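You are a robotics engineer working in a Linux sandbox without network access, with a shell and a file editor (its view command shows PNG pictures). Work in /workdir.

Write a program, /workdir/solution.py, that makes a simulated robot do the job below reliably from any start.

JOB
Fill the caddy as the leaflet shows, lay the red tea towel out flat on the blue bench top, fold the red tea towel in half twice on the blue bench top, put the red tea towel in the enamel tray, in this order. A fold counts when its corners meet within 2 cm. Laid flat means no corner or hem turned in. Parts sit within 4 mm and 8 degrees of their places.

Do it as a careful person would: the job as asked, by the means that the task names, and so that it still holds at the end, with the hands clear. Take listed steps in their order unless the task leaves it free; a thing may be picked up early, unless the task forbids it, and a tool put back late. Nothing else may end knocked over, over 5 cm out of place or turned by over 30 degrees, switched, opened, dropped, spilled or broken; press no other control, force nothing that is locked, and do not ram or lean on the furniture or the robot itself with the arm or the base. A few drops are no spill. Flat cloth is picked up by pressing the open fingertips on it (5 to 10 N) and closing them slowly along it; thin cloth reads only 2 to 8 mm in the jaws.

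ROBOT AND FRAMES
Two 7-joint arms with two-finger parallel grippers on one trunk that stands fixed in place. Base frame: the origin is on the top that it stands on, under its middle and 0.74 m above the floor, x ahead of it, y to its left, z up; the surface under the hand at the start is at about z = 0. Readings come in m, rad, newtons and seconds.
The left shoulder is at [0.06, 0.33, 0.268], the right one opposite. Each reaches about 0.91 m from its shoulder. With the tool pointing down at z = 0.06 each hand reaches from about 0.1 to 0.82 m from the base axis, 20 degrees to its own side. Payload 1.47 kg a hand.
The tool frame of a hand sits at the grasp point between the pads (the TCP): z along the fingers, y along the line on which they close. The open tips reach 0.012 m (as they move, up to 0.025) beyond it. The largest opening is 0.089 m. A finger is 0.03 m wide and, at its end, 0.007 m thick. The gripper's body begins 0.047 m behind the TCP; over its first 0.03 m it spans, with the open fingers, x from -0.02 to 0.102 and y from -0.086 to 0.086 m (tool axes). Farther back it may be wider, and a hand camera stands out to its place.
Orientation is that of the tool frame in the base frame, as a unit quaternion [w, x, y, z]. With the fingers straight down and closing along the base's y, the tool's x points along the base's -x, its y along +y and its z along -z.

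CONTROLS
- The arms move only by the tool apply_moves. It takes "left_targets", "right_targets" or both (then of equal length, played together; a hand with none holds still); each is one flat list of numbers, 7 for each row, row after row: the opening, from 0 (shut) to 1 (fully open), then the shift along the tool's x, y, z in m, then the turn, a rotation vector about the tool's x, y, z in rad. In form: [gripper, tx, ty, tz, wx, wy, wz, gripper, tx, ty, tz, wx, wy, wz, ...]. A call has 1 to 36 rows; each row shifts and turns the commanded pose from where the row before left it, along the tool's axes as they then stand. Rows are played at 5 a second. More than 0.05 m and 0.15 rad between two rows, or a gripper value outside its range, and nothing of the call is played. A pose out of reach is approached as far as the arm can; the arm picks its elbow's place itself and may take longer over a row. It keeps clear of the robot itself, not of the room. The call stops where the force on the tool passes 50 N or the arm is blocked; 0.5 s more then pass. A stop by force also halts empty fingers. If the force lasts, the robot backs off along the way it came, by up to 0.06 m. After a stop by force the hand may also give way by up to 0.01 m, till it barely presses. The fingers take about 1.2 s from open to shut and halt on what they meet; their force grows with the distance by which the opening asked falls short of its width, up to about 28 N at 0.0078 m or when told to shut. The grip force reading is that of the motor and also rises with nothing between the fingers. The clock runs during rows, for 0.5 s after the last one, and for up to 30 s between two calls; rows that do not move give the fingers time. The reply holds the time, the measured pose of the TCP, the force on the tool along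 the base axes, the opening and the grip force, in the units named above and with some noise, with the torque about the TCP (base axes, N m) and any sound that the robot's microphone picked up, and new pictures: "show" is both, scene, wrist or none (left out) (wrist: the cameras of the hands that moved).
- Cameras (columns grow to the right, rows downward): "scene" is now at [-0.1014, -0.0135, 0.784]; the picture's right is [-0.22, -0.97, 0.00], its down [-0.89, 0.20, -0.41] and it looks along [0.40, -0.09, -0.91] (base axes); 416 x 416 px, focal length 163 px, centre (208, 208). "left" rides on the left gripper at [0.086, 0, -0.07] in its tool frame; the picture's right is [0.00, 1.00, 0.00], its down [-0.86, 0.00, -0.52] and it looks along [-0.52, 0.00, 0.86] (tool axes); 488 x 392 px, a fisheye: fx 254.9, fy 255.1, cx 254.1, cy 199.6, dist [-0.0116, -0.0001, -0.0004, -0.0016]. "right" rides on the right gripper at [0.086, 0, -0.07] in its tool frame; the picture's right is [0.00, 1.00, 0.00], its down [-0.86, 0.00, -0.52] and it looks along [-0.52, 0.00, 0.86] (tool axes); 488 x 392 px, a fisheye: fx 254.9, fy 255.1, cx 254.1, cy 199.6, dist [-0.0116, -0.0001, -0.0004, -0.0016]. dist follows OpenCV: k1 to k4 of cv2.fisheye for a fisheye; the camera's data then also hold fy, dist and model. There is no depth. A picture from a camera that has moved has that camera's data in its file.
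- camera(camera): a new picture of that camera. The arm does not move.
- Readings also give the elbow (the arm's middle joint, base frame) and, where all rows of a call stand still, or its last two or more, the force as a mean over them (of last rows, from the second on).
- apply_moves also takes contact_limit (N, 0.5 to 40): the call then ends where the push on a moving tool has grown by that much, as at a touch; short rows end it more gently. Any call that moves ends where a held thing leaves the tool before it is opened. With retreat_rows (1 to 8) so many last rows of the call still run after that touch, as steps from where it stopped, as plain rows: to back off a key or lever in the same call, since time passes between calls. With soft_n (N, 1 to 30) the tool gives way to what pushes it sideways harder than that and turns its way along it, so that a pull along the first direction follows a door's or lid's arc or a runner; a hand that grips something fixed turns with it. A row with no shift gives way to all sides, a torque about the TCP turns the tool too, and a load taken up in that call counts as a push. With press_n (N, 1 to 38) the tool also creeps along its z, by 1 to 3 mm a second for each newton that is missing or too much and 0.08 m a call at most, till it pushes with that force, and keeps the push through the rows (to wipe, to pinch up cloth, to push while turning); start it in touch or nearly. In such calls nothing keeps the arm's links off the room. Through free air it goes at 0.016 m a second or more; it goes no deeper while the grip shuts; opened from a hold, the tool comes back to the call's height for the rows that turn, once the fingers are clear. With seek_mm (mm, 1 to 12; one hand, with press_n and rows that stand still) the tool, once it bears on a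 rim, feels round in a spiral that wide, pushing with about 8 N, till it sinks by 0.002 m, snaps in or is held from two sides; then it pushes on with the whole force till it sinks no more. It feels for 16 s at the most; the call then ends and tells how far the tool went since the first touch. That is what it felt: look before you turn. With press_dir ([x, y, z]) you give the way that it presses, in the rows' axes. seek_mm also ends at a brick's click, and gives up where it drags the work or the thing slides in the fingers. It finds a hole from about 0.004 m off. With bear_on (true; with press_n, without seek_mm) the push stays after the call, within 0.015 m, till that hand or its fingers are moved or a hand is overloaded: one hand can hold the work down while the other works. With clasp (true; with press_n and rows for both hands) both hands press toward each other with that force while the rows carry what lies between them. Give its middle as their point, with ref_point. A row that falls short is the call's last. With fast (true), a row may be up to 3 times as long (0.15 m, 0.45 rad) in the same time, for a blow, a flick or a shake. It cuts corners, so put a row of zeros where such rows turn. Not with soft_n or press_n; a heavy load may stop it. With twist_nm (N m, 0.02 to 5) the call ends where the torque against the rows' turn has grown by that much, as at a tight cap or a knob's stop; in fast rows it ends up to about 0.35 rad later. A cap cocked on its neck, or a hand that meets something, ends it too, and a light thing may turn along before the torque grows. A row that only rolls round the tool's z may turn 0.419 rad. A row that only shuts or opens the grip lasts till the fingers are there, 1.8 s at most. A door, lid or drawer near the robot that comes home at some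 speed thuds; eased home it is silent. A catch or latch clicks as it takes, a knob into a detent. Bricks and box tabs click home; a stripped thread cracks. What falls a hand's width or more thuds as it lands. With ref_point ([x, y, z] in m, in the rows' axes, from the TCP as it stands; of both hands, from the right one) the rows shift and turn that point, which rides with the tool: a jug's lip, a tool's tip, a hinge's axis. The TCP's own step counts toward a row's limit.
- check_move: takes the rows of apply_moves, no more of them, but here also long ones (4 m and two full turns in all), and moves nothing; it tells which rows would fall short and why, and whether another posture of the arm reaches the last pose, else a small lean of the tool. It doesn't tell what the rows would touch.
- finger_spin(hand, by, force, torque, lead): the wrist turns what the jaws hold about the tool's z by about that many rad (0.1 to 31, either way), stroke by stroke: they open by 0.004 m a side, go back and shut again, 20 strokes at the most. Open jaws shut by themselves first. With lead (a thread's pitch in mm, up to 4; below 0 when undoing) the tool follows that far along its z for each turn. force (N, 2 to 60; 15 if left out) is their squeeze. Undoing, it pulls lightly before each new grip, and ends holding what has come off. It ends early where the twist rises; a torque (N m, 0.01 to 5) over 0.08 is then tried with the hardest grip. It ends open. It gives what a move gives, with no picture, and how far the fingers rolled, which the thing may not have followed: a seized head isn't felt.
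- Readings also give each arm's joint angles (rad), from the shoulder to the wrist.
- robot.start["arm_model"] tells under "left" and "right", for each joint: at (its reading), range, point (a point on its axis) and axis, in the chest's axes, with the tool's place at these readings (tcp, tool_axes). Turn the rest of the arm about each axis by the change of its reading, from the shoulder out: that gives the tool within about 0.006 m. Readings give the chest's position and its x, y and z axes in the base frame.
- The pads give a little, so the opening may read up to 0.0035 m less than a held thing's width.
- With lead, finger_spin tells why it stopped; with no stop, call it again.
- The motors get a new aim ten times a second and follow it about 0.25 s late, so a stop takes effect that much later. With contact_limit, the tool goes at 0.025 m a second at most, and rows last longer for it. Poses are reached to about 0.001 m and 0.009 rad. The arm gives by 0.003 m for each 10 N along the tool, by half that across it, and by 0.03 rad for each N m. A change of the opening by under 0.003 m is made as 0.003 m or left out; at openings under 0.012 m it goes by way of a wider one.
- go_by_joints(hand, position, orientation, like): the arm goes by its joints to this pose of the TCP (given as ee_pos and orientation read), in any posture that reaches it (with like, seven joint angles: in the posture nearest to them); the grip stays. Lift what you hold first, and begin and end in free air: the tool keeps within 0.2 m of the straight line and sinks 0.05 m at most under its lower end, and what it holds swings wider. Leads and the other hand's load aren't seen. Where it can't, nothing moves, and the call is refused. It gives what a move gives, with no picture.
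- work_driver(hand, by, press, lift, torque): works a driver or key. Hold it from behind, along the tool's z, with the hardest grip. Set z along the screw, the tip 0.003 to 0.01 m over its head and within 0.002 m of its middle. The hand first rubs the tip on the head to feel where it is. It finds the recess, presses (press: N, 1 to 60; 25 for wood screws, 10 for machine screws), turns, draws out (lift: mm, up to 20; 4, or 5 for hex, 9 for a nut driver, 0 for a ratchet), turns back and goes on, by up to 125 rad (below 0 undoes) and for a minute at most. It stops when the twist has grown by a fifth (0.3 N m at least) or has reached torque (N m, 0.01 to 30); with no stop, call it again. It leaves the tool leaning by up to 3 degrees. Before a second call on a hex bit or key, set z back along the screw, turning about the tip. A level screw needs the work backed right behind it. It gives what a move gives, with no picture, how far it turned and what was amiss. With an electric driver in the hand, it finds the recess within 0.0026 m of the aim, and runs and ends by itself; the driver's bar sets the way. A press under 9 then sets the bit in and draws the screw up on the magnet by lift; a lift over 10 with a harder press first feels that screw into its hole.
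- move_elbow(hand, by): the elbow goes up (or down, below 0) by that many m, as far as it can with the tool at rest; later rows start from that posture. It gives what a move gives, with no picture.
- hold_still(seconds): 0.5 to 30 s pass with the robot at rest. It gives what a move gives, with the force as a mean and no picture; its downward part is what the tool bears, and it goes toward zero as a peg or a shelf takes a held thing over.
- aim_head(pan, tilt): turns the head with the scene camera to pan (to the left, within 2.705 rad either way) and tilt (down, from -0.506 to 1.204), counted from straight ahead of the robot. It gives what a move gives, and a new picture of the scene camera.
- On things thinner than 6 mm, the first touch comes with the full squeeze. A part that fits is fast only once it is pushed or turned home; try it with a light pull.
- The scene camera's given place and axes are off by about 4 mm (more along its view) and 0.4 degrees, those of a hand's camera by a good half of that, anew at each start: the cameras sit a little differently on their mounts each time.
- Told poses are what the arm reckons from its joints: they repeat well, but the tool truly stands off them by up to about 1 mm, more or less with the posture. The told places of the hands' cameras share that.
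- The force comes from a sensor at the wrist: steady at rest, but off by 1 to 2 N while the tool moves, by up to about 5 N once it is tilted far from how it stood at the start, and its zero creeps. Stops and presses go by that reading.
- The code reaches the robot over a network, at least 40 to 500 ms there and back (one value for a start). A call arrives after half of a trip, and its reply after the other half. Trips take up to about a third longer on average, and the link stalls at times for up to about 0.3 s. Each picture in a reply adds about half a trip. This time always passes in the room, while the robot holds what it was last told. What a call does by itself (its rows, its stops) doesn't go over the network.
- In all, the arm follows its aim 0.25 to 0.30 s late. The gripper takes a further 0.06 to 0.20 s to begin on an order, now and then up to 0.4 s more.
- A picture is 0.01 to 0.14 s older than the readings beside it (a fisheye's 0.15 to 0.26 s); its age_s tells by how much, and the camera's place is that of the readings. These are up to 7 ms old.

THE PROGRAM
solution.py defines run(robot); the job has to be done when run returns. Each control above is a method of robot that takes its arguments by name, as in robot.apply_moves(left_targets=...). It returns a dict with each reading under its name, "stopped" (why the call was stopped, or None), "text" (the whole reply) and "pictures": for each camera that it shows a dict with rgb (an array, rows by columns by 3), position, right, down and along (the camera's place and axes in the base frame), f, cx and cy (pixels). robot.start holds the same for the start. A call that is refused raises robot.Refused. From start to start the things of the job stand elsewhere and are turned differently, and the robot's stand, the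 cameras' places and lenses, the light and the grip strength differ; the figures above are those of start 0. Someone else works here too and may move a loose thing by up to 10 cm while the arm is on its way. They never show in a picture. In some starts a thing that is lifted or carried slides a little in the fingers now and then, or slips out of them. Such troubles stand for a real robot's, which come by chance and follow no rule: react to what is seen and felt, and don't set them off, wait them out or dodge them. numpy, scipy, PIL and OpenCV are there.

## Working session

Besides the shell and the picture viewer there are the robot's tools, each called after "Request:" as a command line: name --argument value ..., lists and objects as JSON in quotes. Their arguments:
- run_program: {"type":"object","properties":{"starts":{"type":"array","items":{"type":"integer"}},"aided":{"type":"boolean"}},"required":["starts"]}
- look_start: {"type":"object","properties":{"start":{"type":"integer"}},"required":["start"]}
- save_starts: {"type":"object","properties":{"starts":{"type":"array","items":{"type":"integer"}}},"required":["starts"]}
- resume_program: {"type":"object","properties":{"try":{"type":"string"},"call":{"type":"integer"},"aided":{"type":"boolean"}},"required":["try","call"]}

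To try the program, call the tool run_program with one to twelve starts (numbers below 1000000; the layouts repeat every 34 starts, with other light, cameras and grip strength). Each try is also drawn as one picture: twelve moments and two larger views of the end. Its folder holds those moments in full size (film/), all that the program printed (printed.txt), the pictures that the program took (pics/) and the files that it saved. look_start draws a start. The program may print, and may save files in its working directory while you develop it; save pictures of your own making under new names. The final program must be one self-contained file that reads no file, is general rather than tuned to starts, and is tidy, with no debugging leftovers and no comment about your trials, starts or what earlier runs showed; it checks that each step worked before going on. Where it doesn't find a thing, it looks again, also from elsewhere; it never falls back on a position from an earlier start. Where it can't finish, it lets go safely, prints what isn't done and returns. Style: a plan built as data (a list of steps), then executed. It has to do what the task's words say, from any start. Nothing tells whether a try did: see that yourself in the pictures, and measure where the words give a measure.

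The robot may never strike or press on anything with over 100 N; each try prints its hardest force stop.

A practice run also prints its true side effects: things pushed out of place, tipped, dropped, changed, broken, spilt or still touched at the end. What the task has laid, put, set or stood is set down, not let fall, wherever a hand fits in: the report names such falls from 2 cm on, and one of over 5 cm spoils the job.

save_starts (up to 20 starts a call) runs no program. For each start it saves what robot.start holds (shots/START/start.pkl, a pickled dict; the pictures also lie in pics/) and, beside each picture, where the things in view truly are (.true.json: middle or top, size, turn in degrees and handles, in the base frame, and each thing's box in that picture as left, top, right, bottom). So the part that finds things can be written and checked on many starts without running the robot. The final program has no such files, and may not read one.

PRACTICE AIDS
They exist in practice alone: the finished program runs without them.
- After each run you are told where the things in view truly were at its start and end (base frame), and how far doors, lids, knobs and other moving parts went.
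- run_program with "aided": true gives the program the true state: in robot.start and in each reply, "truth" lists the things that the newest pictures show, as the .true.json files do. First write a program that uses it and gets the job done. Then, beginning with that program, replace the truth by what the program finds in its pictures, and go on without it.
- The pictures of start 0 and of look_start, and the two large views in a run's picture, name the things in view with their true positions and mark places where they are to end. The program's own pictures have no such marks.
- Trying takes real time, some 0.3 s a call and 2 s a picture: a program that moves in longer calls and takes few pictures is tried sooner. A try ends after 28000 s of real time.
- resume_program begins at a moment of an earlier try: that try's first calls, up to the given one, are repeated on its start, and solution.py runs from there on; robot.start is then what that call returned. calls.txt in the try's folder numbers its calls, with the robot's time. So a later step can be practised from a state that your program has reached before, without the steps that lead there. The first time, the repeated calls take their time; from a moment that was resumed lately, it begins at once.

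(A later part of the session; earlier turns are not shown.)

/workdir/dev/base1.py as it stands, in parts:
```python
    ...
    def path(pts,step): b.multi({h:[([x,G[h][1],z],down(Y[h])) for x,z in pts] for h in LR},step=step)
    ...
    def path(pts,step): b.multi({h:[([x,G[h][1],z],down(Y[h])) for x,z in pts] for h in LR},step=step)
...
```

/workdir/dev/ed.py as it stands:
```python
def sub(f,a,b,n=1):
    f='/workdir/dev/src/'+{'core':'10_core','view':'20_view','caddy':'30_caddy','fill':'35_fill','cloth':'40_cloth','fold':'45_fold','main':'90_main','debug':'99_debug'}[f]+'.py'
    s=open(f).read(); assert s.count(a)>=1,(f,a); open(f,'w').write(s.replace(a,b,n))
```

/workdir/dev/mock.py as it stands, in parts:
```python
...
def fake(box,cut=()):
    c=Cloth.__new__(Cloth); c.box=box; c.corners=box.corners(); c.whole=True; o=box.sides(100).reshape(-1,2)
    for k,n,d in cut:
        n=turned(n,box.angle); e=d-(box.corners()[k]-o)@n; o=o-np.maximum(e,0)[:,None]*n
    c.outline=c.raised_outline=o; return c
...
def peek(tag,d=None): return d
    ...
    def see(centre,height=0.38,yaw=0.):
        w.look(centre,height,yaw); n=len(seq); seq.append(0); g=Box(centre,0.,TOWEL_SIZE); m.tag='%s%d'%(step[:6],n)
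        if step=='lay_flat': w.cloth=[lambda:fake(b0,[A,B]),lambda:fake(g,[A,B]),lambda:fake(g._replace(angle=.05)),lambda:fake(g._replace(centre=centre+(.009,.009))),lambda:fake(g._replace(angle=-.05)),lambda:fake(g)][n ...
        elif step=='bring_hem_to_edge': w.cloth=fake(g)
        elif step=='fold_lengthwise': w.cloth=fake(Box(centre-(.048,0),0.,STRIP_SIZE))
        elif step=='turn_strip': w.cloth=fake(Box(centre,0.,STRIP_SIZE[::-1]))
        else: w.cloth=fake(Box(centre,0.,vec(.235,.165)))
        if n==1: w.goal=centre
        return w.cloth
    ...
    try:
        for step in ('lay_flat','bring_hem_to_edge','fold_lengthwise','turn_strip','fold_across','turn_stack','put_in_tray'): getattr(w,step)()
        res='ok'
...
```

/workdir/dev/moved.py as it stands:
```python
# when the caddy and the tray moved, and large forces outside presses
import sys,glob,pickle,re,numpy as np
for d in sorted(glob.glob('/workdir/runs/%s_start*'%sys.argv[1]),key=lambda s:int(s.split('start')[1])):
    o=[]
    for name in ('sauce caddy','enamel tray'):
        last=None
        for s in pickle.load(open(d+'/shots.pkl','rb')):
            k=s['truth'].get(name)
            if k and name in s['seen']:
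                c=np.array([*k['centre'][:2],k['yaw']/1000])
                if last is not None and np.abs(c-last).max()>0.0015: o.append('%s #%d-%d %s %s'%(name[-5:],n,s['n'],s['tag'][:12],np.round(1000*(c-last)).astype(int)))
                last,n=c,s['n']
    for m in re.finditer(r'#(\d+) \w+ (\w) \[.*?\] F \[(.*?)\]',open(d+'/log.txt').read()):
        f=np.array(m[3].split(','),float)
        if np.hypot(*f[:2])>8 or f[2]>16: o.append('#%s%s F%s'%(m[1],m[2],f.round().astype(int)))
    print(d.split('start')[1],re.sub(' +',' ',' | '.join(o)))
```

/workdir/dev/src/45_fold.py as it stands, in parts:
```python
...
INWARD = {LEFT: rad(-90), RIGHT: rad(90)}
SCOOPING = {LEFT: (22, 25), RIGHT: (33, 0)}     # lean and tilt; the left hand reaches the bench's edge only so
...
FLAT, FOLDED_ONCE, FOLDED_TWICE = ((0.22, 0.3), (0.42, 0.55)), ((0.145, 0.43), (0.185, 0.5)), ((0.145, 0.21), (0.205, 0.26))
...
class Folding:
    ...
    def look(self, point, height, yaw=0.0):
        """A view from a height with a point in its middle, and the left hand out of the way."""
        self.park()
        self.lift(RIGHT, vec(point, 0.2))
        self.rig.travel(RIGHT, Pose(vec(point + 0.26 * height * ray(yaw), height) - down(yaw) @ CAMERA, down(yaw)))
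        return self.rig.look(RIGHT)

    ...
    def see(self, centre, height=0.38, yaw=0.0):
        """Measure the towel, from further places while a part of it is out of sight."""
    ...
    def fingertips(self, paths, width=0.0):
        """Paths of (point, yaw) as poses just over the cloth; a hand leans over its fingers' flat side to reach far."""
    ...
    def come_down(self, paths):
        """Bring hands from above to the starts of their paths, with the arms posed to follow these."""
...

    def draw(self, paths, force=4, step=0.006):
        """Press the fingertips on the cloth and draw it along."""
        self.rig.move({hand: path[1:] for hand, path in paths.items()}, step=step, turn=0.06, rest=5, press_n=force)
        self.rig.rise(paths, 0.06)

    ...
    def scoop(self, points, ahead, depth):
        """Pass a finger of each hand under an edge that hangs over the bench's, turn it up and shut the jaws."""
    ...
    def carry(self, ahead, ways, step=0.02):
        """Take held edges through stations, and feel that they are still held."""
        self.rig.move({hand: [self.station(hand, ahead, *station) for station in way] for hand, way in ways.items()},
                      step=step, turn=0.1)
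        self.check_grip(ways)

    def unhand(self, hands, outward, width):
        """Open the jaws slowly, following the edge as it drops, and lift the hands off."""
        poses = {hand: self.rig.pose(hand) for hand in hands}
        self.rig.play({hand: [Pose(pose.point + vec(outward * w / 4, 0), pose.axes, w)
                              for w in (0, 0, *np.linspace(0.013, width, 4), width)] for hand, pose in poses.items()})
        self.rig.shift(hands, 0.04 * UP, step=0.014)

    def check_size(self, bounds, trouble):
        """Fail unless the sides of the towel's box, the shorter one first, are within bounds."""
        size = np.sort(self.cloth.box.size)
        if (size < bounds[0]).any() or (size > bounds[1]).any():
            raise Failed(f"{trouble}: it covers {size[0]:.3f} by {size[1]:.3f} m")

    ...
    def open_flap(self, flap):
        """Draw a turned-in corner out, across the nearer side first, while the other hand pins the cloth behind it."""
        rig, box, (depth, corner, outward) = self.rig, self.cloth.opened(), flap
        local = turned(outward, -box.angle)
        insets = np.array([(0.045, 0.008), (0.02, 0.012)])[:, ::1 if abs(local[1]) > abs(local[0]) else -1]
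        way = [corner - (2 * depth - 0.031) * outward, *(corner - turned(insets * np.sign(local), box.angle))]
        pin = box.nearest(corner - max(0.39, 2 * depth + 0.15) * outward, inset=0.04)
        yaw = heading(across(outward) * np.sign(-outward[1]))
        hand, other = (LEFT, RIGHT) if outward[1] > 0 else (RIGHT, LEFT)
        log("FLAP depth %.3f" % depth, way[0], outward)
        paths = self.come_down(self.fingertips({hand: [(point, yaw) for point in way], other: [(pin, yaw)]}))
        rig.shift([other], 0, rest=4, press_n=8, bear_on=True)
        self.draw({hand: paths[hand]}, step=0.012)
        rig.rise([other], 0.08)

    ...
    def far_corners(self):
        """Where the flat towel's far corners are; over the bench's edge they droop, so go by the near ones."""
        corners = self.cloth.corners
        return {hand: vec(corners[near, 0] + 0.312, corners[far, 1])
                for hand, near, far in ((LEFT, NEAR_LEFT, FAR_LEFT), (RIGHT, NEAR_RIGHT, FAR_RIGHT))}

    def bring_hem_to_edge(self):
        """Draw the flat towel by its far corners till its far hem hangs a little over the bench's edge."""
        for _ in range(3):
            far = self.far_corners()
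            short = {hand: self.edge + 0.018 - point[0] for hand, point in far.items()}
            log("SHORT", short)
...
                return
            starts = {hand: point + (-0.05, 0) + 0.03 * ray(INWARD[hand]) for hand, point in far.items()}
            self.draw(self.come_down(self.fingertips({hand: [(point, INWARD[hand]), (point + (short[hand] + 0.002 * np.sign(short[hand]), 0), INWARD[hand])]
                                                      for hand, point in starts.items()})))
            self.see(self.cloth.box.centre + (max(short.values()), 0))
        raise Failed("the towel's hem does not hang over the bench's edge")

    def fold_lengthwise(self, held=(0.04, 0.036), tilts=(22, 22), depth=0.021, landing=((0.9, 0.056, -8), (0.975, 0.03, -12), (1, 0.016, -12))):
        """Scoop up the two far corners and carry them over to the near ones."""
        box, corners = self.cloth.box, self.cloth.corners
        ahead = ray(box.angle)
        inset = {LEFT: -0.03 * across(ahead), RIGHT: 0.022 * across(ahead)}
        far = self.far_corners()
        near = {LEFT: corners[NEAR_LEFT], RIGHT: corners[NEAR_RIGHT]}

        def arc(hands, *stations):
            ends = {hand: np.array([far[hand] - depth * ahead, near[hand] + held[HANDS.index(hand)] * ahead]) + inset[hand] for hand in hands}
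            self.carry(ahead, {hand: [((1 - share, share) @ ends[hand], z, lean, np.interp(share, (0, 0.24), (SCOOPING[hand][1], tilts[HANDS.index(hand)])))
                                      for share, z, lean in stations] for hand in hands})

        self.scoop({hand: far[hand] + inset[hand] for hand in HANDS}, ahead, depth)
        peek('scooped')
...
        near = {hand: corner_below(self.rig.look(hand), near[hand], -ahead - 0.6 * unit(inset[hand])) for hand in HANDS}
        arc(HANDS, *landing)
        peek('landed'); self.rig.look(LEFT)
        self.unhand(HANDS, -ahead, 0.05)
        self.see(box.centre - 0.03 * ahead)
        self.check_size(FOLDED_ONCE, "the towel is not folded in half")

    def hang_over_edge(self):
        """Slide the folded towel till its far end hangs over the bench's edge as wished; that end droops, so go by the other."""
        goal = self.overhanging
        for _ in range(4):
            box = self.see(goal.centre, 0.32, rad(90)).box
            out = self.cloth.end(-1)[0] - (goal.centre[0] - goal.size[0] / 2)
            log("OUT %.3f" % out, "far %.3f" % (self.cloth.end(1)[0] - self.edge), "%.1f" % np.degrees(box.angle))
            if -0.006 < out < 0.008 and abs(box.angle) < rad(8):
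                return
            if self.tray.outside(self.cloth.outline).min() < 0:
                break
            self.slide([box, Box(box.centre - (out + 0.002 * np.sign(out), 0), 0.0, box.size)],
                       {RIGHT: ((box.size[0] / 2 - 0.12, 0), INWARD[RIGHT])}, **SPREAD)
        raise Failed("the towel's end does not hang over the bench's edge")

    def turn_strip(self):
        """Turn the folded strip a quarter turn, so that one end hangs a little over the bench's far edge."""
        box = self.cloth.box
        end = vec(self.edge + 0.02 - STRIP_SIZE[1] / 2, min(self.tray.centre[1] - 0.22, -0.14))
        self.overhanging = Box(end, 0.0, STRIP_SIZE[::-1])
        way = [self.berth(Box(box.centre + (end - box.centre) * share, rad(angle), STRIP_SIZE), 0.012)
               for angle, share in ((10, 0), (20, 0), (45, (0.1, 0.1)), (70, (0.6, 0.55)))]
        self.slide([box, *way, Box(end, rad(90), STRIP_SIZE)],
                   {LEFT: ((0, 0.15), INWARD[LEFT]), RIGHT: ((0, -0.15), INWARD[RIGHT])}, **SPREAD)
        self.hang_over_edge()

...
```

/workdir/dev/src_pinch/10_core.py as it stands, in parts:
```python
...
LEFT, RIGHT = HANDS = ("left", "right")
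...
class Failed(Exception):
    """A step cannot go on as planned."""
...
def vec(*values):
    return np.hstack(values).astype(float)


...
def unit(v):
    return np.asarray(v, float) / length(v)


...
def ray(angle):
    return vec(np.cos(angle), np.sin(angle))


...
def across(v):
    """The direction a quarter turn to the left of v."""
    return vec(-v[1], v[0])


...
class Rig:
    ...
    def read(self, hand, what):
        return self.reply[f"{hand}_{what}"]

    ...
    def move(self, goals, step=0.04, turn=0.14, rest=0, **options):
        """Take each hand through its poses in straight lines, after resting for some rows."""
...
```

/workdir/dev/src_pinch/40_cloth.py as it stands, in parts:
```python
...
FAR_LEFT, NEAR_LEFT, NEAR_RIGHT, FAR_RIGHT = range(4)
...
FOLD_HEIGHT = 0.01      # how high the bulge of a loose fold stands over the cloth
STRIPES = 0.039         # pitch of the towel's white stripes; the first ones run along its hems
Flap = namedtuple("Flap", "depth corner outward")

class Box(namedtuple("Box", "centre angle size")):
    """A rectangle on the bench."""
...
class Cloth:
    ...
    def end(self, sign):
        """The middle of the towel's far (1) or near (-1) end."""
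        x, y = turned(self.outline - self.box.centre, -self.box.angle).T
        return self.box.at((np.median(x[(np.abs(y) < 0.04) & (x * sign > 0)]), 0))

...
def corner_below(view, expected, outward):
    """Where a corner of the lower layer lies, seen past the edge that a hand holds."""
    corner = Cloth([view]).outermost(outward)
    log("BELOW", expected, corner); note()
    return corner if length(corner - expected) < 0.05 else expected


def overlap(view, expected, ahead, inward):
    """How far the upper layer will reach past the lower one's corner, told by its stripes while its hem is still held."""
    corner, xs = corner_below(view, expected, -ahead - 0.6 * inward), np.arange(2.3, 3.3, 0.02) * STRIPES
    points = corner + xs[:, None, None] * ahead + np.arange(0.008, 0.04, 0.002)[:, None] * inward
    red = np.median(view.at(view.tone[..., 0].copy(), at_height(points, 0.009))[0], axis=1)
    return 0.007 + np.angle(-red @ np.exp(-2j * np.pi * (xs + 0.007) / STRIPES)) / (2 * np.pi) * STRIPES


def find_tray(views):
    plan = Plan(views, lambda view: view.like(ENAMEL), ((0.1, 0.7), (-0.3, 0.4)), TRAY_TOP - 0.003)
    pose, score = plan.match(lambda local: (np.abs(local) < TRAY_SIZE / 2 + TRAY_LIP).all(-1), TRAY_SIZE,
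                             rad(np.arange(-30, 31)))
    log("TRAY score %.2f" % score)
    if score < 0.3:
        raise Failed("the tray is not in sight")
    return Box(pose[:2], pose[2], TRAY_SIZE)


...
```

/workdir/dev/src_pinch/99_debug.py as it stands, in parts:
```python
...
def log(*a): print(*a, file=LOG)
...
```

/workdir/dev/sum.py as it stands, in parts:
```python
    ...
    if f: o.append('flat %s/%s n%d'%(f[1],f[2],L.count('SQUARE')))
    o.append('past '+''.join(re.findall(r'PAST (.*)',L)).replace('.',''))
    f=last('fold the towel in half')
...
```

```bash
cd /workdir; python3 - <<'E'
import re,glob,ast,numpy as np
rows=[]
for d in sorted(glob.glob('runs/07[5-9]_start*')):
    try: L=open(d+'/log.txt').read()
    except: continue
    for k,m in enumerate(re.finditer(r'SQUARE \((\d), (\d)\)',L)):
        if k>4: break
        pre=re.findall(r'TOWEL .*?  (\[\[.*?\]\])',L[:m.start()]); post=re.search(r'TOWEL .*?  (\[\[.*?\]\])',L[m.end():])
        if not pre or not post: continue
        a,b=np.array(ast.literal_eval(pre[-1])),np.array(ast.literal_eval(post[1])); seg=L[m.end():m.end()+post.start()]
        for h,c in zip('lr',m.groups()):
            R=[(np.array(p.split(','),float),np.array(f.split(','),float)) for p,f in re.findall(r'apply %s \[(.*?)\] F \[(.*?)\]'%h,seg)]
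            i=[j for j,(p,f) in enumerate(R) if p[2]<0.031]
            if not i: continue
            i=i[-1]; cmd=1000*(R[i][0]-R[i-1][0])[:2]; act=(b[int(c)]-a[int(c)])[:2]
            if np.linalg.norm(cmd)>9: rows.append((R[i][1][2]-R[i-1][1][2],np.linalg.norm(cmd),act@cmd/(cmd@cmd),d[5:8]+':'+d.split('start')[1],h,c,R[i-1][1][2]))
rows.sort()
for r in rows: print('N %.1f cmd %2.0f share %.2f %s %s%s z0 %.1f'%r,end=' | ' if rows.index(r)%3<2 else '\n')
E
```

```text
N -0.1 cmd 33 share 0.03 079:49 r3 z0 1.2 | N 0.2 cmd 35 share 0.06 079:49 r3 z0 1.2 | N 0.4 cmd 29 share -0.03 079:49 r3 z0 1.1
N 0.9 cmd 36 share 0.05 079:49 r3 z0 1.2 | N 2.3 cmd 47 share 0.23 079:49 r3 z0 1.0 | N 2.7 cmd 15 share 0.88 078:37 l1 z0 0.4
N 2.7 cmd 29 share 1.05 079:48 r3 z0 0.0 | N 3.0 cmd 11 share 0.84 078:2 l1 z0 -0.1 | N 3.1 cmd 21 share 0.93 078:32 l1 z0 0.3
N 3.4 cmd 11 share 0.94 079:45 l1 z0 -0.3 | N 3.4 cmd 13 share 0.95 079:57 l1 z0 -0.1 | N 3.4 cmd 16 share 0.88 079:53 l1 z0 0.2
N 3.4 cmd 18 share 0.15 078:12 l0 z0 0.0 | N 3.4 cmd 30 share 1.01 079:34 r3 z0 0.0 | N 3.4 cmd 24 share 1.53 078:2 l0 z0 -0.2
N 3.5 cmd 17 share 0.89 078:16 l1 z0 0.1 | N 3.6 cmd 16 share 0.91 078:35 l1 z0 -0.5 | N 3.6 cmd 32 share 1.02 079:47 r3 z0 0.4
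N 3.7 cmd 14 share 0.82 078:39 l1 z0 0.5 | N 3.7 cmd 21 share 1.10 078:32 r3 z0 0.8 | N 3.8 cmd  9 share 0.85 078:42 l1 z0 0.3
N 3.8 cmd 17 share 1.00 078:26 l0 z0 0.3 | N 3.8 cmd 19 share 1.01 078:16 r3 z0 0.2 | N 3.8 cmd 28 share 1.04 078:35 r3 z0 0.1
N 3.8 cmd 31 share 1.06 078:43 r3 z0 0.0 | N 3.9 cmd 14 share -0.12 078:42 r2 z0 0.0 | N 3.9 cmd 24 share 1.00 078:39 r3 z0 -0.3
N 3.9 cmd 29 share 1.05 079:35 r3 z0 -0.2 | N 4.0 cmd 10 share -0.10 079:53 r2 z0 -0.5 | N 4.0 cmd 19 share 1.61 079:49 l0 z0 0.2
N 4.0 cmd 29 share 1.04 078:42 r3 z0 0.3 | N 4.0 cmd 34 share 0.94 078:4 r3 z0 -0.3 | N 4.1 cmd 18 share 1.08 078:37 r3 z0 -0.3
N 4.1 cmd 18 share 0.99 078:27 r3 z0 0.0 | N 4.1 cmd 23 share 2.70 078:37 l0 z0 0.2 | N 4.1 cmd 29 share 1.08 079:57 r3 z0 -0.2
N 4.2 cmd 10 share 0.98 079:49 l1 z0 0.2 | N 4.2 cmd 14 share 1.06 079:51 l1 z0 0.5 | N 4.2 cmd 16 share 1.05 079:48 l1 z0 0.3
N 4.3 cmd 31 share 2.47 079:44 l0 z0 -0.3 | N 4.4 cmd 11 share 1.01 079:34 l1 z0 -0.3 | N 4.4 cmd 17 share 0.96 078:43 l1 z0 -0.3
N 4.4 cmd 24 share 0.72 078:27 l0 z0 0.2 | N 4.4 cmd 30 share 0.44 078:12 r3 z0 -0.1 | N 4.4 cmd 34 share 0.47 078:27 r3 z0 0.1
N 4.5 cmd 11 share 0.00 078:32 r2 z0 0.0 | N 4.6 cmd 10 share 0.02 078:37 r2 z0 -0.6 | N 4.6 cmd 12 share 1.00 079:47 l1 z0 -0.5
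N 4.6 cmd 12 share 0.17 079:44 r2 z0 -0.6 | N 4.6 cmd 14 share 0.92 078:27 l1 z0 -0.3 | N 4.6 cmd 14 share 0.25 079:47 r2 z0 0.1
N 4.7 cmd 17 share 0.88 078:26 l1 z0 0.0 | N 4.7 cmd 19 share 0.91 078:12 l1 z0 0.0 | N 4.8 cmd 15 share 0.92 079:44 l1 z0 -0.3
N 4.8 cmd 21 share 0.45 078:32 l0 z0 0.0 | N 4.8 cmd 25 share 0.56 079:44 r3 z0 -0.6 | N 5.0 cmd 12 share 0.48 079:35 r3 z0 -0.2
N 5.0 cmd 31 share 0.43 078:26 r3 z0 -0.2 | N 5.1 cmd 15 share 0.98 079:35 l1 z0 -0.1 | N 5.2 cmd 28 share 1.04 079:53 r3 z0 -0.6
N 5.2 cmd 11 share 0.15 079:57 r2 z0 0.0 | N 5.3 cmd 16 share 0.93 078:2 r3 z0 0.4 | N 5.3 cmd 22 share 1.13 078:26 r3 z0 0.2
N 5.4 cmd 18 share 1.13 079:44 r3 z0 -0.6 | N 5.4 cmd 25 share 1.00 079:51 r3 z0 -0.3 | N 5.4 cmd 28 share 0.49 078:2 r3 z0 0.0
N 5.5 cmd 18 share 1.00 078:12 r3 z0 0.0 | N 5.6 cmd 43 share 1.07 079:52 r3 z0 0.5 | N 5.7 cmd 30 share 0.33 078:32 r3 z0 -0.3
N 5.8 cmd 28 share 0.40 078:37 r3 z0 -0.3 | N 6.1 cmd 30 share 1.03 079:45 r3 z0 -0.4 | N 6.3 cmd 11 share -0.17 079:48 r2 z0 -0.2
```

```bash
cd /workdir/dev; python3 - <<'E'
from ed import sub
s=open('src/45_fold.py').read()
a=s.index('    def bring_hem_to_edge'); b=s.index('    def hang_over_edge')
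s=s[:a]+'''    def bring_hem_to_edge(self):
        """Draw the flat towel by its far corners till its far hem hangs a little over the bench's edge."""
        for _ in range(4):
            far = self.far_corners()
            short = {hand: self.edge + 0.018 - far[hand][0] for hand in HANDS}
            log("SHORT", np.round([1000 * v for v in short.values()]))
            if max(map(abs, short.values())) < 0.004:
                return
            paths = {hand: [(far[hand] + (out - 0.05, 0) + 0.03 * ray(INWARD[hand]), INWARD[hand])
                            for out in (0, short[hand] + 0.002 * np.sign(short[hand]))] for hand in HANDS}
            self.draw(self.come_down(self.fingertips(paths)))
            self.see(vec(self.edge - 0.14, self.cloth.box.centre[1]))
        raise Failed("the towel's hem does not hang over the bench's edge")

    def fold_lengthwise(self):
        """Scoop up the two far corners and carry them over to the near ones, with the hem taut between the hands."""
        self.bring_hem_to_edge()
        box, corners, far = self.cloth.box, self.cloth.corners, self.far_corners()
        near = {LEFT: corners[NEAR_LEFT], RIGHT: corners[NEAR_RIGHT]}
        ahead, left = ray(box.angle), across(ray(box.angle))
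        inset = {LEFT: -0.03 * left, RIGHT: 0.022 * left}
        held = {LEFT: 0.036 * ahead, RIGHT: 0.031 * ahead}      # the cloth that unrolls from the jaws
        tilt = {LEFT: 22, RIGHT: 18}

        def arc(hands, *stations):
            ends = {hand: np.array([far[hand] - 0.021 * ahead, near[hand] + held[hand]]) + inset[hand] for hand in hands}
            self.carry(ahead, {hand: [((1 - share, share) @ ends[hand], z, lean,
                                       np.interp(share, (0, 0.24), (SCOOPING[hand][1], tilt[hand])))
                                      for share, z, lean in stations] for hand in hands})

        self.scoop({hand: far[hand] + inset[hand] for hand in HANDS}, ahead, 0.021)
        peek('scooped')
        try:
            arc(HANDS, (0.01, 0.022, 20), (0.07, 0.044, 15), (0.24, 0.08, 8), (0.47, 0.118, 0), (0.58, 0.122, 0), (0.77, 0.093, -3))
        except Failed:
            if any(map(self.rig.holds, HANDS)):
                arc(list(filter(self.rig.holds, HANDS)), (0.45, 0.09, 0), (0.2, 0.06, 0), (0.08, 0.025, 0))
            raise
        near = {hand: corner_below(self.rig.look(hand), near[hand], -ahead - 0.6 * unit(inset[hand])) for hand in HANDS}
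        arc(HANDS, (0.9, 0.056, -8), (0.975, 0.03, -12), (1, 0.016, -12))
        peek('landed')
        self.unhand(HANDS, -ahead, 0.05)
        self.see(box.centre - 0.03 * ahead)
        self.check_size(FOLDED_ONCE, "the towel is not folded in half")

'''+s[b:]
open('src/45_fold.py','w').write(s)
sub('fold','''        box = self.cloth.box
        end = vec(self.edge + 0.02''','''        box = self.cloth.box
        start = vec(self.edge - 0.262, box.centre[1])
        end = vec(self.edge + 0.02''')
sub('fold','Box(box.centre + (end - box.centre) * share','Box(start + (end - start) * share')
sub('fold','''    def draw(self, paths, force=4, step=0.006):
        """Press the fingertips on the cloth and draw it along."""
        self.rig.move({hand: path[1:] for hand, path in paths.items()}, step=step, turn=0.06, rest=5, press_n=force)''','''    def draw(self, paths, force=5.5, step=0.006):
        """Press the fingertips on the cloth and draw it along; the force is on top of what they read in the air."""
        force += np.clip(max(self.rig.read(hand, "ft_force")[2] for hand in paths), 0, 3)
        self.rig.move({hand: path[1:] for hand, path in paths.items()}, step=step, turn=0.06, rest=5, press_n=force)''')
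sub('fold','self.draw({hand: paths[hand]}, step=0.012)','self.draw({hand: paths[hand]}, force=4.5, step=0.012)')
s=open('src/40_cloth.py').read()
a=s.index('def overlap('); b=s.index('def find_tray(')
s=s[:a]+s[b:]
s=s.replace("STRIPES = 0.039         # pitch of the towel's white stripes; the first ones run along its hems\n","")
open('src/40_cloth.py','w').write(s)
m=open('mock.py').read()
m=m.replace("elif step=='bring_hem_to_edge': w.cloth=fake(g)\n        elif step=='fold_lengthwise'","elif step=='fold_lengthwise' and n==6: w.cloth=fake(g._replace(centre=centre+(.003,0)))\n        elif step=='fold_lengthwise'").replace("'bring_hem_to_edge',","")
open('mock.py','w').write(m)
m=open('sum.py').read()
m=m.replace("""o.append('past '+''.join(re.findall(r'PAST (.*)',L)).replace('.',''))""","""o.append('short '+''.join(re.findall(r'SHORT (.*)',L)[1:]).replace('.',''))""")
open('sum.py','w').write(m)
E
cd ..; python3 dev/mock.py | cut -c1-200; dev/build.sh 'main(robot)'
```

```text
(no output)
```

Request:
run_program --starts '[35,45,49,41,57,67,59,60,64,40,65,36]' --aided true

```text
start 35: the program ran to its end; ended at 457 s after 237 calls; force stops 0; side effects: none; picture: runs/088_start35/film.png
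truly, at the start (base frame, m): sauce caddy middle [0.516, -0.576, 0.017], turned 94.0 degrees; tomato sauce bottle middle [0.208, -0.483, 0.065], turned 100.0 degrees; mustard bottle middle [0.343, -0.675, 0.065], turned 5.0 degrees; relish bottle middle [0.303, -0.774, 0.065], turned 31.0 degrees; salt pot middle [0.482, -0.786, 0.035], turned 90.0 degrees; pepper pot middle [0.314, -0.477, 0.035], turned -26.0 degrees; herb pot middle [0.197, -0.575, 0.035], turned -124.0 degrees; red tea towel middle [0.416, -0.248, 0.003], its own corners [[0.489, -0.208, 0.002], [0.234, -0.043, 0.004], [0.405, -0.273, 0.002], [0.593, -0.454, 0.004]], 72% lying open; blue bench top top [0.24, -0.25, 0.0], turned 90.0 degrees; towel tray top [0.395, 0.095, 0.004], turned 90.0 degrees; leaflet middle [0.037, -0.64, 0.133], turned 94.0 degrees; enamel tray middle [0.395, 0.095, 0.015], turned 90.0 degrees
truly, at the end (base frame, m): sauce caddy middle [0.516, -0.576, 0.017], turned 94.0 degrees; relish bottle middle [0.483, -0.515, 0.073], turned 36.0 degrees; herb pot middle [0.543, -0.511, 0.043], turned -119.0 degrees; red tea towel middle [0.4, 0.103, 0.009], its own corners [[0.515, 0.174, 0.007], [0.515, 0.179, 0.005], [0.504, 0.18, 0.008], [0.507, 0.17, 0.008]], 27% lying open; blue bench top top [0.24, -0.25, 0.0], turned 90.0 degrees; towel tray top [0.395, 0.095, 0.004], turned 90.0 degrees; enamel tray middle [0.395, 0.095, 0.015], turned 90.0 degrees
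The caddy is filled, and the towel lies folded in the tray.

start 45: the program ran to its end; ended at 504 s after 246 calls; force stops 0; side effects: none; picture: runs/088_start45/film.png
truly, at the start (base frame, m): sauce caddy middle [0.512, -0.637, 0.017], turned 93.0 degrees; tomato sauce bottle middle [0.344, -0.475, 0.065], turned 144.0 degrees; mustard bottle middle [0.334, -0.633, 0.065], turned -9.0 degrees; relish bottle middle [0.301, -0.559, 0.065], turned -144.0 degrees; salt pot middle [0.391, -0.752, 0.035], turned -5.0 degrees; pepper pot middle [0.327, -0.784, 0.035], turned -114.0 degrees; herb pot middle [0.394, -0.572, 0.035], turned -89.0 degrees; red tea towel middle [0.364, -0.24, 0.003], its own corners [[0.436, -0.199, 0.002], [0.18, -0.036, 0.004], [0.352, -0.265, 0.002], [0.543, -0.443, 0.004]], 72% lying open; blue bench top top [0.24, -0.25, 0.0], turned 90.0 degrees; towel tray top [0.395, 0.095, 0.004], turned 90.0 degrees; leaflet middle [0.08, -0.7, 0.133], turned 93.0 degrees; enamel tray middle [0.395, 0.095, 0.015], turned 90.0 degrees
truly, at the end (base frame, m): sauce caddy middle [0.511, -0.634, 0.017], turned 93.0 degrees; red tea towel middle [0.407, 0.095, 0.009], its own corners [[0.518, 0.154, 0.007], [0.522, 0.157, 0.005], [0.522, 0.161, 0.009], [0.523, 0.155, 0.008]], 27% lying open; blue bench top top [0.24, -0.25, 0.0], turned 90.0 degrees; towel tray top [0.395, 0.095, 0.004], turned 90.0 degrees; enamel tray middle [0.395, 0.095, 0.015], turned 90.0 degrees
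The caddy is filled, and the towel lies folded in the tray.

start 49: the program ran to its end; ended at 564 s after 286 calls; force stops 0; side effects: none; picture: runs/088_start49/film.png
truly, at the start (base frame, m): sauce caddy middle [0.5, -0.667, 0.017], turned 92.0 degrees; tomato sauce bottle middle [0.204, -0.533, 0.065], turned 179.0 degrees; mustard bottle middle [0.347, -0.828, 0.065], turned 150.0 degrees; relish bottle middle [0.296, -0.674, 0.065], turned -2.0 degrees; salt pot middle [0.244, -0.852, 0.035], turned 86.0 degrees; pepper pot middle [0.311, -0.761, 0.035], turned 142.0 degrees; herb pot middle [0.368, -0.598, 0.035], turned -159.0 degrees; red tea towel middle [0.396, -0.306, 0.003], its own corners [[0.471, -0.271, 0.002], [0.228, -0.089, 0.004], [0.383, -0.33, 0.002], [0.559, -0.523, 0.004]], 72% lying open; blue bench top top [0.24, -0.3, 0.0], turned 90.0 degrees; towel tray top [0.395, 0.045, 0.004], turned 90.0 degrees; leaflet middle [0.049, -0.62, 0.133], turned 91.0 degrees; enamel tray middle [0.395, 0.045, 0.015], turned 90.0 degrees
truly, at the end (base frame, m): sauce caddy middle [0.502, -0.666, 0.017], turned 92.0 degrees; relish bottle middle [0.472, -0.604, 0.073], turned -1.0 degrees; herb pot middle [0.531, -0.601, 0.043], turned 158.0 degrees; red tea towel middle [0.41, 0.053, 0.011], its own corners [[0.526, 0.117, 0.007], [0.527, 0.117, 0.005], [0.524, 0.109, 0.008], [0.525, 0.098, 0.008]], 26% lying open; blue bench top top [0.24, -0.3, 0.0], turned 90.0 degrees; towel tray top [0.395, 0.045, 0.004], turned 90.0 degrees; enamel tray middle [0.395, 0.045, 0.015], turned 90.0 degrees
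Trying again to lay the towel out flat: a pose is out of the left arm's reach.
The caddy is filled, and the towel lies folded in the tray.

start 41: the program ran to its end; ended at 724 s after 345 calls; force stops 0; side effects: none; picture: runs/088_start41/film.png
truly, at the start (base frame, m): sauce caddy middle [0.444, -0.643, 0.017], turned 94.0 degrees; tomato sauce bottle middle [0.12, -0.469, 0.065], turned 68.0 degrees; mustard bottle middle [0.255, -0.62, 0.065], turned 156.0 degrees; relish bottle middle [0.319, -0.547, 0.065], turned -94.0 degrees; salt pot middle [0.245, -0.727, 0.035], turned -84.0 degrees; pepper pot middle [0.351, -0.806, 0.035], turned -82.0 degrees; herb pot middle [0.281, -0.791, 0.035], turned -73.0 degrees; red tea towel middle [0.333, -0.303, 0.003], its own corners [[0.404, -0.261, 0.002], [0.143, -0.106, 0.004], [0.321, -0.329, 0.002], [0.518, -0.502, 0.004]], 72% lying open; blue bench top top [0.19, -0.3, 0.0], turned 90.0 degrees; towel tray top [0.345, 0.045, 0.004], turned 90.0 degrees; leaflet middle [0.001, -0.74, 0.133], turned 83.0 degrees; enamel tray middle [0.345, 0.045, 0.015], turned 90.0 degrees
truly, at the end (base frame, m): sauce caddy middle [0.446, -0.646, 0.017], turned 93.0 degrees; tomato sauce bottle middle [0.42, -0.709, 0.073], turned -150.0 degrees; mustard bottle middle [0.414, -0.646, 0.073], turned 159.0 degrees; relish bottle middle [0.414, -0.586, 0.073], turned -92.0 degrees; salt pot middle [0.48, -0.707, 0.043], turned -79.0 degrees; pepper pot middle [0.478, -0.645, 0.043], turned -79.0 degrees; herb pot middle [0.475, -0.581, 0.043], turned -55.0 degrees; red tea towel middle [0.356, 0.049, 0.009], its own corners [[0.468, 0.112, 0.007], [0.471, 0.118, 0.005], [0.471, 0.12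, 0.007], [0.472, 0.104, 0.008]], 27% lying open; blue bench top top [0.19, -0.3, 0.0], turned 90.0 degrees; towel tray top [0.345, 0.045, 0.004], turned 90.0 degrees; enamel tray middle [0.345, 0.045, 0.015], turned 90.0 degrees
The caddy is filled, and the towel lies folded in the tray.

start 57: the program ran to its end; ended at 525 s after 241 calls; force stops 0; side effects: none; picture: runs/088_start57/film.png
truly, at the start (base frame, m): sauce caddy middle [0.453, -0.595, 0.017], turned 93.0 degrees; tomato sauce bottle middle [0.202, -0.586, 0.065], turned -147.0 degrees; mustard bottle middle [0.161, -0.73, 0.065], turned 142.0 degrees; relish bottle middle [0.291, -0.811, 0.065], turned -20.0 degrees; salt pot middle [0.171, -0.481, 0.035], turned -77.0 degrees; pepper pot middle [0.322, -0.703, 0.035], turned -148.0 degrees; herb pot middle [0.313, -0.601, 0.035], turned 117.0 degrees; red tea towel middle [0.367, -0.245, 0.003], its own corners [[0.44, -0.205, 0.002], [0.185, -0.039, 0.004], [0.356, -0.27, 0.002], [0.544, -0.451, 0.003]], 72% lying open; blue bench top top [0.19, -0.25, 0.0], turned 90.0 degrees; towel tray top [0.345, 0.095, 0.004], turned 90.0 degrees; leaflet middle [0.009, -0.67, 0.133], turned 93.0 degrees; enamel tray middle [0.345, 0.095, 0.015], turned 90.0 degrees
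truly, at the end (base frame, m): sauce caddy middle [0.453, -0.595, 0.017], turned 93.0 degrees; mustard bottle middle [0.423, -0.598, 0.073], turned 145.0 degrees; relish bottle middle [0.42, -0.533, 0.073], turned -24.0 degrees; herb pot middle [0.483, -0.529, 0.043], turned 180.0 degrees; red tea towel middle [0.358, 0.097, 0.01], its own corners [[0.462, 0.177, 0.007], [0.467, 0.166, 0.005], [0.464, 0.168, 0.01], [0.473, 0.164, 0.008]], 26% lying open; blue bench top top [0.19, -0.25, 0.0], turned 90.0 degrees; towel tray top [0.345, 0.095, 0.004], turned 90.0 degrees; enamel tray middle [0.345, 0.095, 0.015], turned 90.0 degrees
The caddy is filled, and the towel lies folded in the tray.

start 67: the program ran to its end; ended at 388 s after 221 calls; force stops 0; side effects: none; picture: runs/088_start67/film.png
truly, at the start (base frame, m): sauce caddy middle [0.447, -0.584, 0.017], turned -82.0 degrees; tomato sauce bottle middle [0.321, -0.472, 0.065], turned 178.0 degrees; mustard bottle middle [0.151, -0.745, 0.065], turned 73.0 degrees; relish bottle middle [0.19, -0.51, 0.065], turned 12.0 degrees; salt pot middle [0.336, -0.675, 0.035], turned -154.0 degrees; pepper pot middle [0.329, -0.77, 0.035], turned 120.0 degrees; herb pot middle [0.304, -0.558, 0.035], turned -167.0 degrees; red tea towel middle [0.334, -0.239, 0.003], its own corners [[0.406, -0.197, 0.002], [0.146, -0.04, 0.005], [0.322, -0.265, 0.002], [0.517, -0.44, 0.004]], 72% lying open; blue bench top top [0.19, -0.25, 0.0], turned 90.0 degrees; towel tray top [0.345, 0.095, 0.004], turned 90.0 degrees; leaflet middle [-0.013, -0.648, 0.133], turned 96.0 degrees; enamel tray middle [0.345, 0.095, 0.015], turned 90.0 degrees
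truly, at the end (base frame, m): sauce caddy middle [0.45, -0.584, 0.017], turned -82.0 degrees; tomato sauce bottle middle [0.473, -0.516, 0.073], turned 171.0 degrees; mustard bottle middle [0.48, -0.579, 0.073], turned 81.0 degrees; relish bottle middle [0.487, -0.644, 0.073], turned 5.0 degrees; salt pot middle [0.411, -0.525, 0.043], turned -176.0 degrees; pepper pot middle [0.419, -0.588, 0.043], turned 97.0 degrees; herb pot middle [0.428, -0.651, 0.043], turned 171.0 degrees; red tea towel middle [0.332, -0.262, 0.002], its own corners [[0.263, -0.03, 0.003], [0.256, -0.029, 0.001], [0.247, -0.482, 0.002], [0.265, -0.484, 0.002]], 53% lying open; blue bench top top [0.19, -0.25, 0.0], turned 90.0 degrees; towel tray top [0.345, 0.095, 0.004], turned 90.0 degrees; enamel tray middle [0.345, 0.095, 0.015], turned 90.0 degrees
Trying again to fold the towel in half: the arms have no room for a move.
Stopped: the towel cannot be opened: it covers 0.171 by 0.482 m. Not done: fold the towel in half; turn the folded towel to the bench's edge; fold the towel in half again; turn the towel's hems to the bench's edge; put the towel in the tray.

start 59: the program ran to its end; ended at 468 s after 256 calls; force stops 0; side effects: none; picture: runs/088_start59/film.png
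truly, at the start (base frame, m): sauce caddy middle [0.474, -0.631, 0.017], turned 93.0 degrees; tomato sauce bottle middle [0.3, -0.563, 0.065], turned -99.0 degrees; mustard bottle middle [0.231, -0.774, 0.065], turned 67.0 degrees; relish bottle middle [0.239, -0.671, 0.065], turned -179.0 degrees; salt pot middle [0.46, -0.838, 0.035], turned -87.0 degrees; pepper pot middle [0.319, -0.66, 0.035], turned -77.0 degrees; herb pot middle [0.202, -0.607, 0.035], turned -31.0 degrees; red tea towel middle [0.378, -0.324, 0.004], its own corners [[0.453, -0.278, 0.002], [0.191, -0.125, 0.004], [0.364, -0.351, 0.002], [0.559, -0.526, 0.003]], 73% lying open; blue bench top top [0.24, -0.3, 0.0], turned 90.0 degrees; towel tray top [0.395, 0.045, 0.004], turned 90.0 degrees; leaflet middle [0.037, -0.758, 0.133], turned 82.0 degrees; enamel tray middle [0.395, 0.045, 0.015], turned 90.0 degrees
truly, at the end (base frame, m): sauce caddy middle [0.474, -0.631, 0.017], turned 93.0 degrees; mustard bottle middle [0.446, -0.632, 0.073], turned 69.0 degrees; relish bottle middle [0.443, -0.57, 0.073], turned 155.0 degrees; herb pot middle [0.504, -0.565, 0.043], turned -28.0 degrees; red tea towel middle [0.401, 0.049, 0.009], its own corners [[0.517, 0.117, 0.006], [0.516, 0.126, 0.005], [0.505, 0.125, 0.009], [0.507, 0.118, 0.008]], 27% lying open; blue bench top top [0.24, -0.3, 0.0], turned 90.0 degrees; towel tray top [0.395, 0.045, 0.004], turned 90.0 degrees; enamel tray middle [0.395, 0.045, 0.015], turned 90.0 degrees
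The caddy is filled, and the towel lies folded in the tray.

start 60: the program ran to its end; ended at 522 s after 260 calls; force stops 0; side effects: none; picture: runs/088_start60/film.png
truly, at the start (base frame, m): sauce caddy middle [0.511, -0.732, 0.017], turned 105.0 degrees; tomato sauce bottle middle [0.26, -0.848, 0.065], turned 163.0 degrees; mustard bottle middle [0.287, -0.609, 0.065], turned -92.0 degrees; relish bottle middle [0.287, -0.698, 0.065], turned -125.0 degrees; salt pot middle [0.285, -0.788, 0.035], turned -90.0 degrees; pepper pot middle [0.359, -0.525, 0.035], turned -151.0 degrees; herb pot middle [0.218, -0.783, 0.035], turned 45.0 degrees; red tea towel middle [0.389, -0.293, 0.003], its own corners [[0.459, -0.25, 0.002], [0.196, -0.099, 0.004], [0.379, -0.319, 0.002], [0.577, -0.49, 0.003]], 72% lying open; blue bench top top [0.24, -0.3, 0.0], turned 90.0 degrees; towel tray top [0.395, 0.045, 0.004], turned 90.0 degrees; leaflet middle [0.039, -0.713, 0.133], turned 80.0 degrees; enamel tray middle [0.395, 0.045, 0.015], turned 90.0 degrees
truly, at the end (base frame, m): sauce caddy middle [0.513, -0.736, 0.017], turned 103.0 degrees; red tea towel middle [0.398, 0.045, 0.009], its own corners [[0.51, 0.109, 0.006], [0.506, 0.113, 0.005], [0.514, 0.116, 0.008], [0.515, 0.113, 0.007]], 28% lying open; blue bench top top [0.24, -0.3, 0.0], turned 90.0 degrees; towel tray top [0.395, 0.045, 0.004], turned 90.0 degrees; enamel tray middle [0.395, 0.045, 0.015], turned 90.0 degrees
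The caddy is filled, and the towel lies folded in the tray.

start 64: the program ran to its end; ended at 509 s after 261 calls; force stops 0; side effects: none; picture: runs/088_start64/film.png
truly, at the start (base frame, m): sauce caddy middle [0.513, -0.635, 0.017], turned 94.0 degrees; tomato sauce bottle middle [0.349, -0.544, 0.065], turned -131.0 degrees; mustard bottle middle [0.248, -0.613, 0.065], turned 166.0 degrees; relish bottle middle [0.283, -0.691, 0.065], turned -81.0 degrees; salt pot middle [0.432, -0.825, 0.035], turned 125.0 degrees; pepper pot middle [0.366, -0.624, 0.035], turned -82.0 degrees; herb pot middle [0.382, -0.702, 0.035], turned 155.0 degrees; red tea towel middle [0.377, -0.287, 0.003], its own corners [[0.45, -0.245, 0.002], [0.192, -0.085, 0.004], [0.365, -0.313, 0.002], [0.557, -0.491, 0.004]], 72% lying open; blue bench top top [0.24, -0.3, 0.0], turned 90.0 degrees; towel tray top [0.395, 0.045, 0.004], turned 90.0 degrees; enamel tray middle [0.395, 0.045, 0.015], turned 90.0 degrees; leaflet middle [0.087, -0.652, 0.133], turned 91.0 degrees
truly, at the end (base frame, m): sauce caddy middle [0.516, -0.636, 0.017], turned 93.0 degrees; mustard bottle middle [0.485, -0.64, 0.073], turned 174.0 degrees; relish bottle middle [0.483, -0.576, 0.073], turned -78.0 degrees; herb pot middle [0.546, -0.571, 0.043], turned -156.0 degrees; red tea towel middle [0.403, 0.05, 0.009], its own corners [[0.519, 0.117, 0.006], [0.521, 0.115, 0.005], [0.505, 0.127, 0.009], [0.508, 0.12, 0.008]], 27% lying open; blue bench top top [0.24, -0.3, 0.0], turned 90.0 degrees; towel tray top [0.395, 0.045, 0.004], turned 90.0 degrees; enamel tray middle [0.395, 0.045, 0.015], turned 90.0 degrees
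The caddy is filled, and the towel lies folded in the tray.

start 40: the program ran to its end; ended at 561 s after 258 calls; force stops 0; side effects: none; picture: runs/088_start40/film.png
truly, at the start (base frame, m): sauce caddy middle [0.489, -0.563, 0.017], turned 93.0 degrees; tomato sauce bottle middle [0.322, -0.533, 0.065], turned 14.0 degrees; mustard bottle middle [0.385, -0.569, 0.065], turned 88.0 degrees; relish bottle middle [0.344, -0.417, 0.065], turned -19.0 degrees; salt pot middle [0.268, -0.712, 0.035], turned -92.0 degrees; pepper pot middle [0.355, -0.724, 0.035], turned 61.0 degrees; red tea towel middle [0.398, -0.201, 0.003], its own corners [[0.471, -0.161, 0.002], [0.216, 0.005, 0.004], [0.387, -0.227, 0.002], [0.575, -0.407, 0.003]], 72% lying open; blue bench top top [0.24, -0.2, 0.0], turned 90.0 degrees; towel tray top [0.395, 0.145, 0.004], turned 90.0 degrees; leaflet middle [0.113, -0.644, 0.133], turned 85.0 degrees; enamel tray middle [0.395, 0.145, 0.015], turned 90.0 degrees
truly, at the end (base frame, m): sauce caddy middle [0.491, -0.564, 0.017], turned 92.0 degrees; relish bottle middle [0.457, -0.502, 0.073], turned -32.0 degrees; herb pot middle [0.519, -0.5, 0.043], turned 174.0 degrees; red tea towel middle [0.404, 0.146, 0.009], its own corners [[0.518, 0.205, 0.006], [0.517, 0.21, 0.005], [0.519, 0.209, 0.009], [0.521, 0.205, 0.008]], 26% lying open; blue bench top top [0.24, -0.2, 0.0], turned 90.0 degrees; towel tray top [0.395, 0.145, 0.004], turned 90.0 degrees; enamel tray middle [0.395, 0.145, 0.015], turned 90.0 degrees
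The caddy is filled, and the towel lies folded in the tray.

start 65: the program ran to its end; ended at 501 s after 257 calls; force stops 0; side effects: none; picture: runs/088_start65/film.png
truly, at the start (base frame, m): sauce caddy middle [0.504, -0.561, 0.017], turned -89.0 degrees; tomato sauce bottle middle [0.211, -0.417, 0.065], turned 37.0 degrees; mustard bottle middle [0.316, -0.62, 0.065], turned 16.0 degrees; relish bottle middle [0.288, -0.76, 0.065], turned -115.0 degrees; salt pot middle [0.206, -0.592, 0.035], turned -42.0 degrees; pepper pot middle [0.347, -0.471, 0.035], turned -27.0 degrees; herb pot middle [0.432, -0.73, 0.035], turned 42.0 degrees; red tea towel middle [0.393, -0.234, 0.003], its own corners [[0.461, -0.189, 0.002], [0.194, -0.046, 0.004], [0.382, -0.26, 0.002], [0.587, -0.424, 0.004]], 72% lying open; blue bench top top [0.24, -0.2, 0.0], turned 90.0 degrees; towel tray top [0.395, 0.145, 0.004], turned 90.0 degrees; leaflet middle [0.04, -0.653, 0.133], turned 99.0 degrees; enamel tray middle [0.395, 0.145, 0.015], turned 90.0 degrees
truly, at the end (base frame, m): sauce caddy middle [0.505, -0.557, 0.017], turned -90.0 degrees; red tea towel middle [0.404, 0.143, 0.009], its own corners [[0.514, 0.207, 0.007], [0.517, 0.209, 0.005], [0.521, 0.21, 0.008], [0.522, 0.2, 0.008]], 27% lying open; blue bench top top [0.24, -0.2, 0.0], turned 90.0 degrees; towel tray top [0.395, 0.145, 0.004], turned 90.0 degrees; enamel tray middle [0.395, 0.145, 0.015], turned 90.0 degrees
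The caddy is filled, and the towel lies folded in the tray.

start 36: the program ran to its end; ended at 574 s after 268 calls; force stops 0; side effects: none; picture: runs/088_start36/film.png
truly, at the start (base frame, m): sauce caddy middle [0.481, -0.634, 0.017], turned 99.0 degrees; tomato sauce bottle middle [0.223, -0.537, 0.065], turned 164.0 degrees; mustard bottle middle [0.32, -0.835, 0.065], turned 127.0 degrees; relish bottle middle [0.25, -0.711, 0.065], turned 68.0 degrees; salt pot middle [0.521, -0.788, 0.035], turned -81.0 degrees; pepper pot middle [0.414, -0.846, 0.035], turned 29.0 degrees; herb pot middle [0.307, -0.634, 0.035], turned -90.0 degrees; red tea towel middle [0.318, -0.291, 0.003], its own corners [[0.39, -0.25, 0.002], [0.133, -0.088, 0.004], [0.307, -0.316, 0.002], [0.498, -0.494, 0.004]], 72% lying open; blue bench top top [0.24, -0.3, 0.0], turned 90.0 degrees; towel tray top [0.395, 0.045, 0.004], turned 90.0 degrees; leaflet middle [0.069, -0.622, 0.133], turned 87.0 degrees; enamel tray middle [0.395, 0.045, 0.015], turned 90.0 degrees
truly, at the end (base frame, m): sauce caddy middle [0.481, -0.634, 0.017], turned 99.0 degrees; relish bottle middle [0.44, -0.576, 0.073], turned 62.0 degrees; pepper pot middle [0.513, -0.627, 0.043], turned 22.0 degrees; herb pot middle [0.502, -0.566, 0.043], turned -96.0 degrees; red tea towel middle [0.404, 0.049, 0.009], its own corners [[0.52, 0.107, 0.007], [0.519, 0.117, 0.005], [0.518, 0.116, 0.008], [0.519, 0.107, 0.008]], 26% lying open; blue bench top top [0.24, -0.3, 0.0], turned 90.0 degrees; towel tray top [0.395, 0.045, 0.004], turned 90.0 degrees; enamel tray middle [0.395, 0.045, 0.015], turned 90.0 degrees
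The caddy is filled, and the towel lies folded in the tray.
```

```bash
cd /workdir; python3 dev/sum.py 088 | cut -c1-260; python3 dev/moved.py 088
```

```text
35 | flat 1.0/0.004 n1 | short [-0 1] | f1 [5 -3 2] [7 1 2] | out -05,-03 | f2 10 | end 12 top 0.031 rim ['-0.0129'] g 0.004
36 | flat 1.0/0.005 n2 | short [1 3] | f1 [11 2 1] [8 3 2] | out -07,00,02 | f2 13 | end 10 top 0.038 rim ['-0.0081'] g 0.004
40 | flat 1.0/0.008 n2 | short [-3 1] | f1 [5 -1 2] [1 3 2] | out -02,01 | f2 9 | end 7 top 0.033 rim ['-0.0140'] g 0.004
41 | flat 1.0/0.007 n2 | short [-2 1] | f1 [9 -6 2] [14 0 2] | out -06,-00,05 | f2 16 | end 16 top 0.036 rim ['-0.0090'] g 0.0041 | TROUBLE stopped in row 5 (right hand): the held thing left the tool; t | TROUBLE stopped in row 5 (right hand): the held thing l
45 | flat 1.0/0.012 n1 | short [1 -3] | f1 [3 -8 2] [5 2 2] | out 01,02 | f2 8 | end 8 top 0.033 rim ['-0.0129'] g 0.0043
49 | flat 1.0/0.004 n2 | short [1 -3] | f1 [5 -7 2] [9 2 2] | out -02,05 | f2 13 | end 19 top 0.036 rim ['-0.0010'] g 0.01 | RETRY a pose is out of the left arm's reach
57 | flat 1.0/0.017 n1 | short [0 -3] | f1 [-8 -11 1] [5 -4 1] | out -05,02 | f2 19 | end 17 top 0.034 rim ['-0.0104'] g 0.0056
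59 | flat 1.0/0.003 n2 | short [-2 0] | f1 [9 0 2] [5 5 2] | out -03,01 | f2 10 | end 14 top 0.039 rim ['-0.0175'] g 0.0045
60 | flat 0.99/0.008 n2 | short [-2 2] | f1 [5 0 4] [-1 4 2] | out -02,01 | f2 10 | end 9 top 0.032 rim ['-0.0150'] g 0.0042
64 | flat 1.0/0.005 n1 | short [-1 -0] | f1 [-1 -4 3] [5 2 2] | out -05,04 | f2 16 | end 20 top 0.031 rim ['-0.0140'] g 0.0038 | TROUBLE stopped in row 5 (right hand): the held thing left the tool; t
65 | flat 1.0/0.004 n1 | short [1 -1] | f1 [2 -7 2] [7 4 2] | out -07,00,00 | f2 13 | end 10 top 0.031 rim ['-0.0154'] g 0.004
67 | flat 1.0/0.005 n2 | short [1 2] | f1 [7 -1 2] [18 -2 0] | out | RETRY the arms have no room for a move | FAILED Traceback (most recent call last):
35 
36 
40 caddy #86-95 salt pot [ 3 -1 -1]
41 caddy #33-42 mustard bott [ 2 -3 -1]
45 caddy #58-67 herb pot [-2 3 0]
49 caddy #86-95 salt pot [2 1 0]
57 
59 
60 caddy #30-39 mustard bott [ 1 -3 -2]
64 caddy #48-57 mustard bott [ 3 0 -1]
65 caddy #16-25 relish bottl [ 1 4 -1]
67 caddy #16-25 relish bottl [3 0 0]
```

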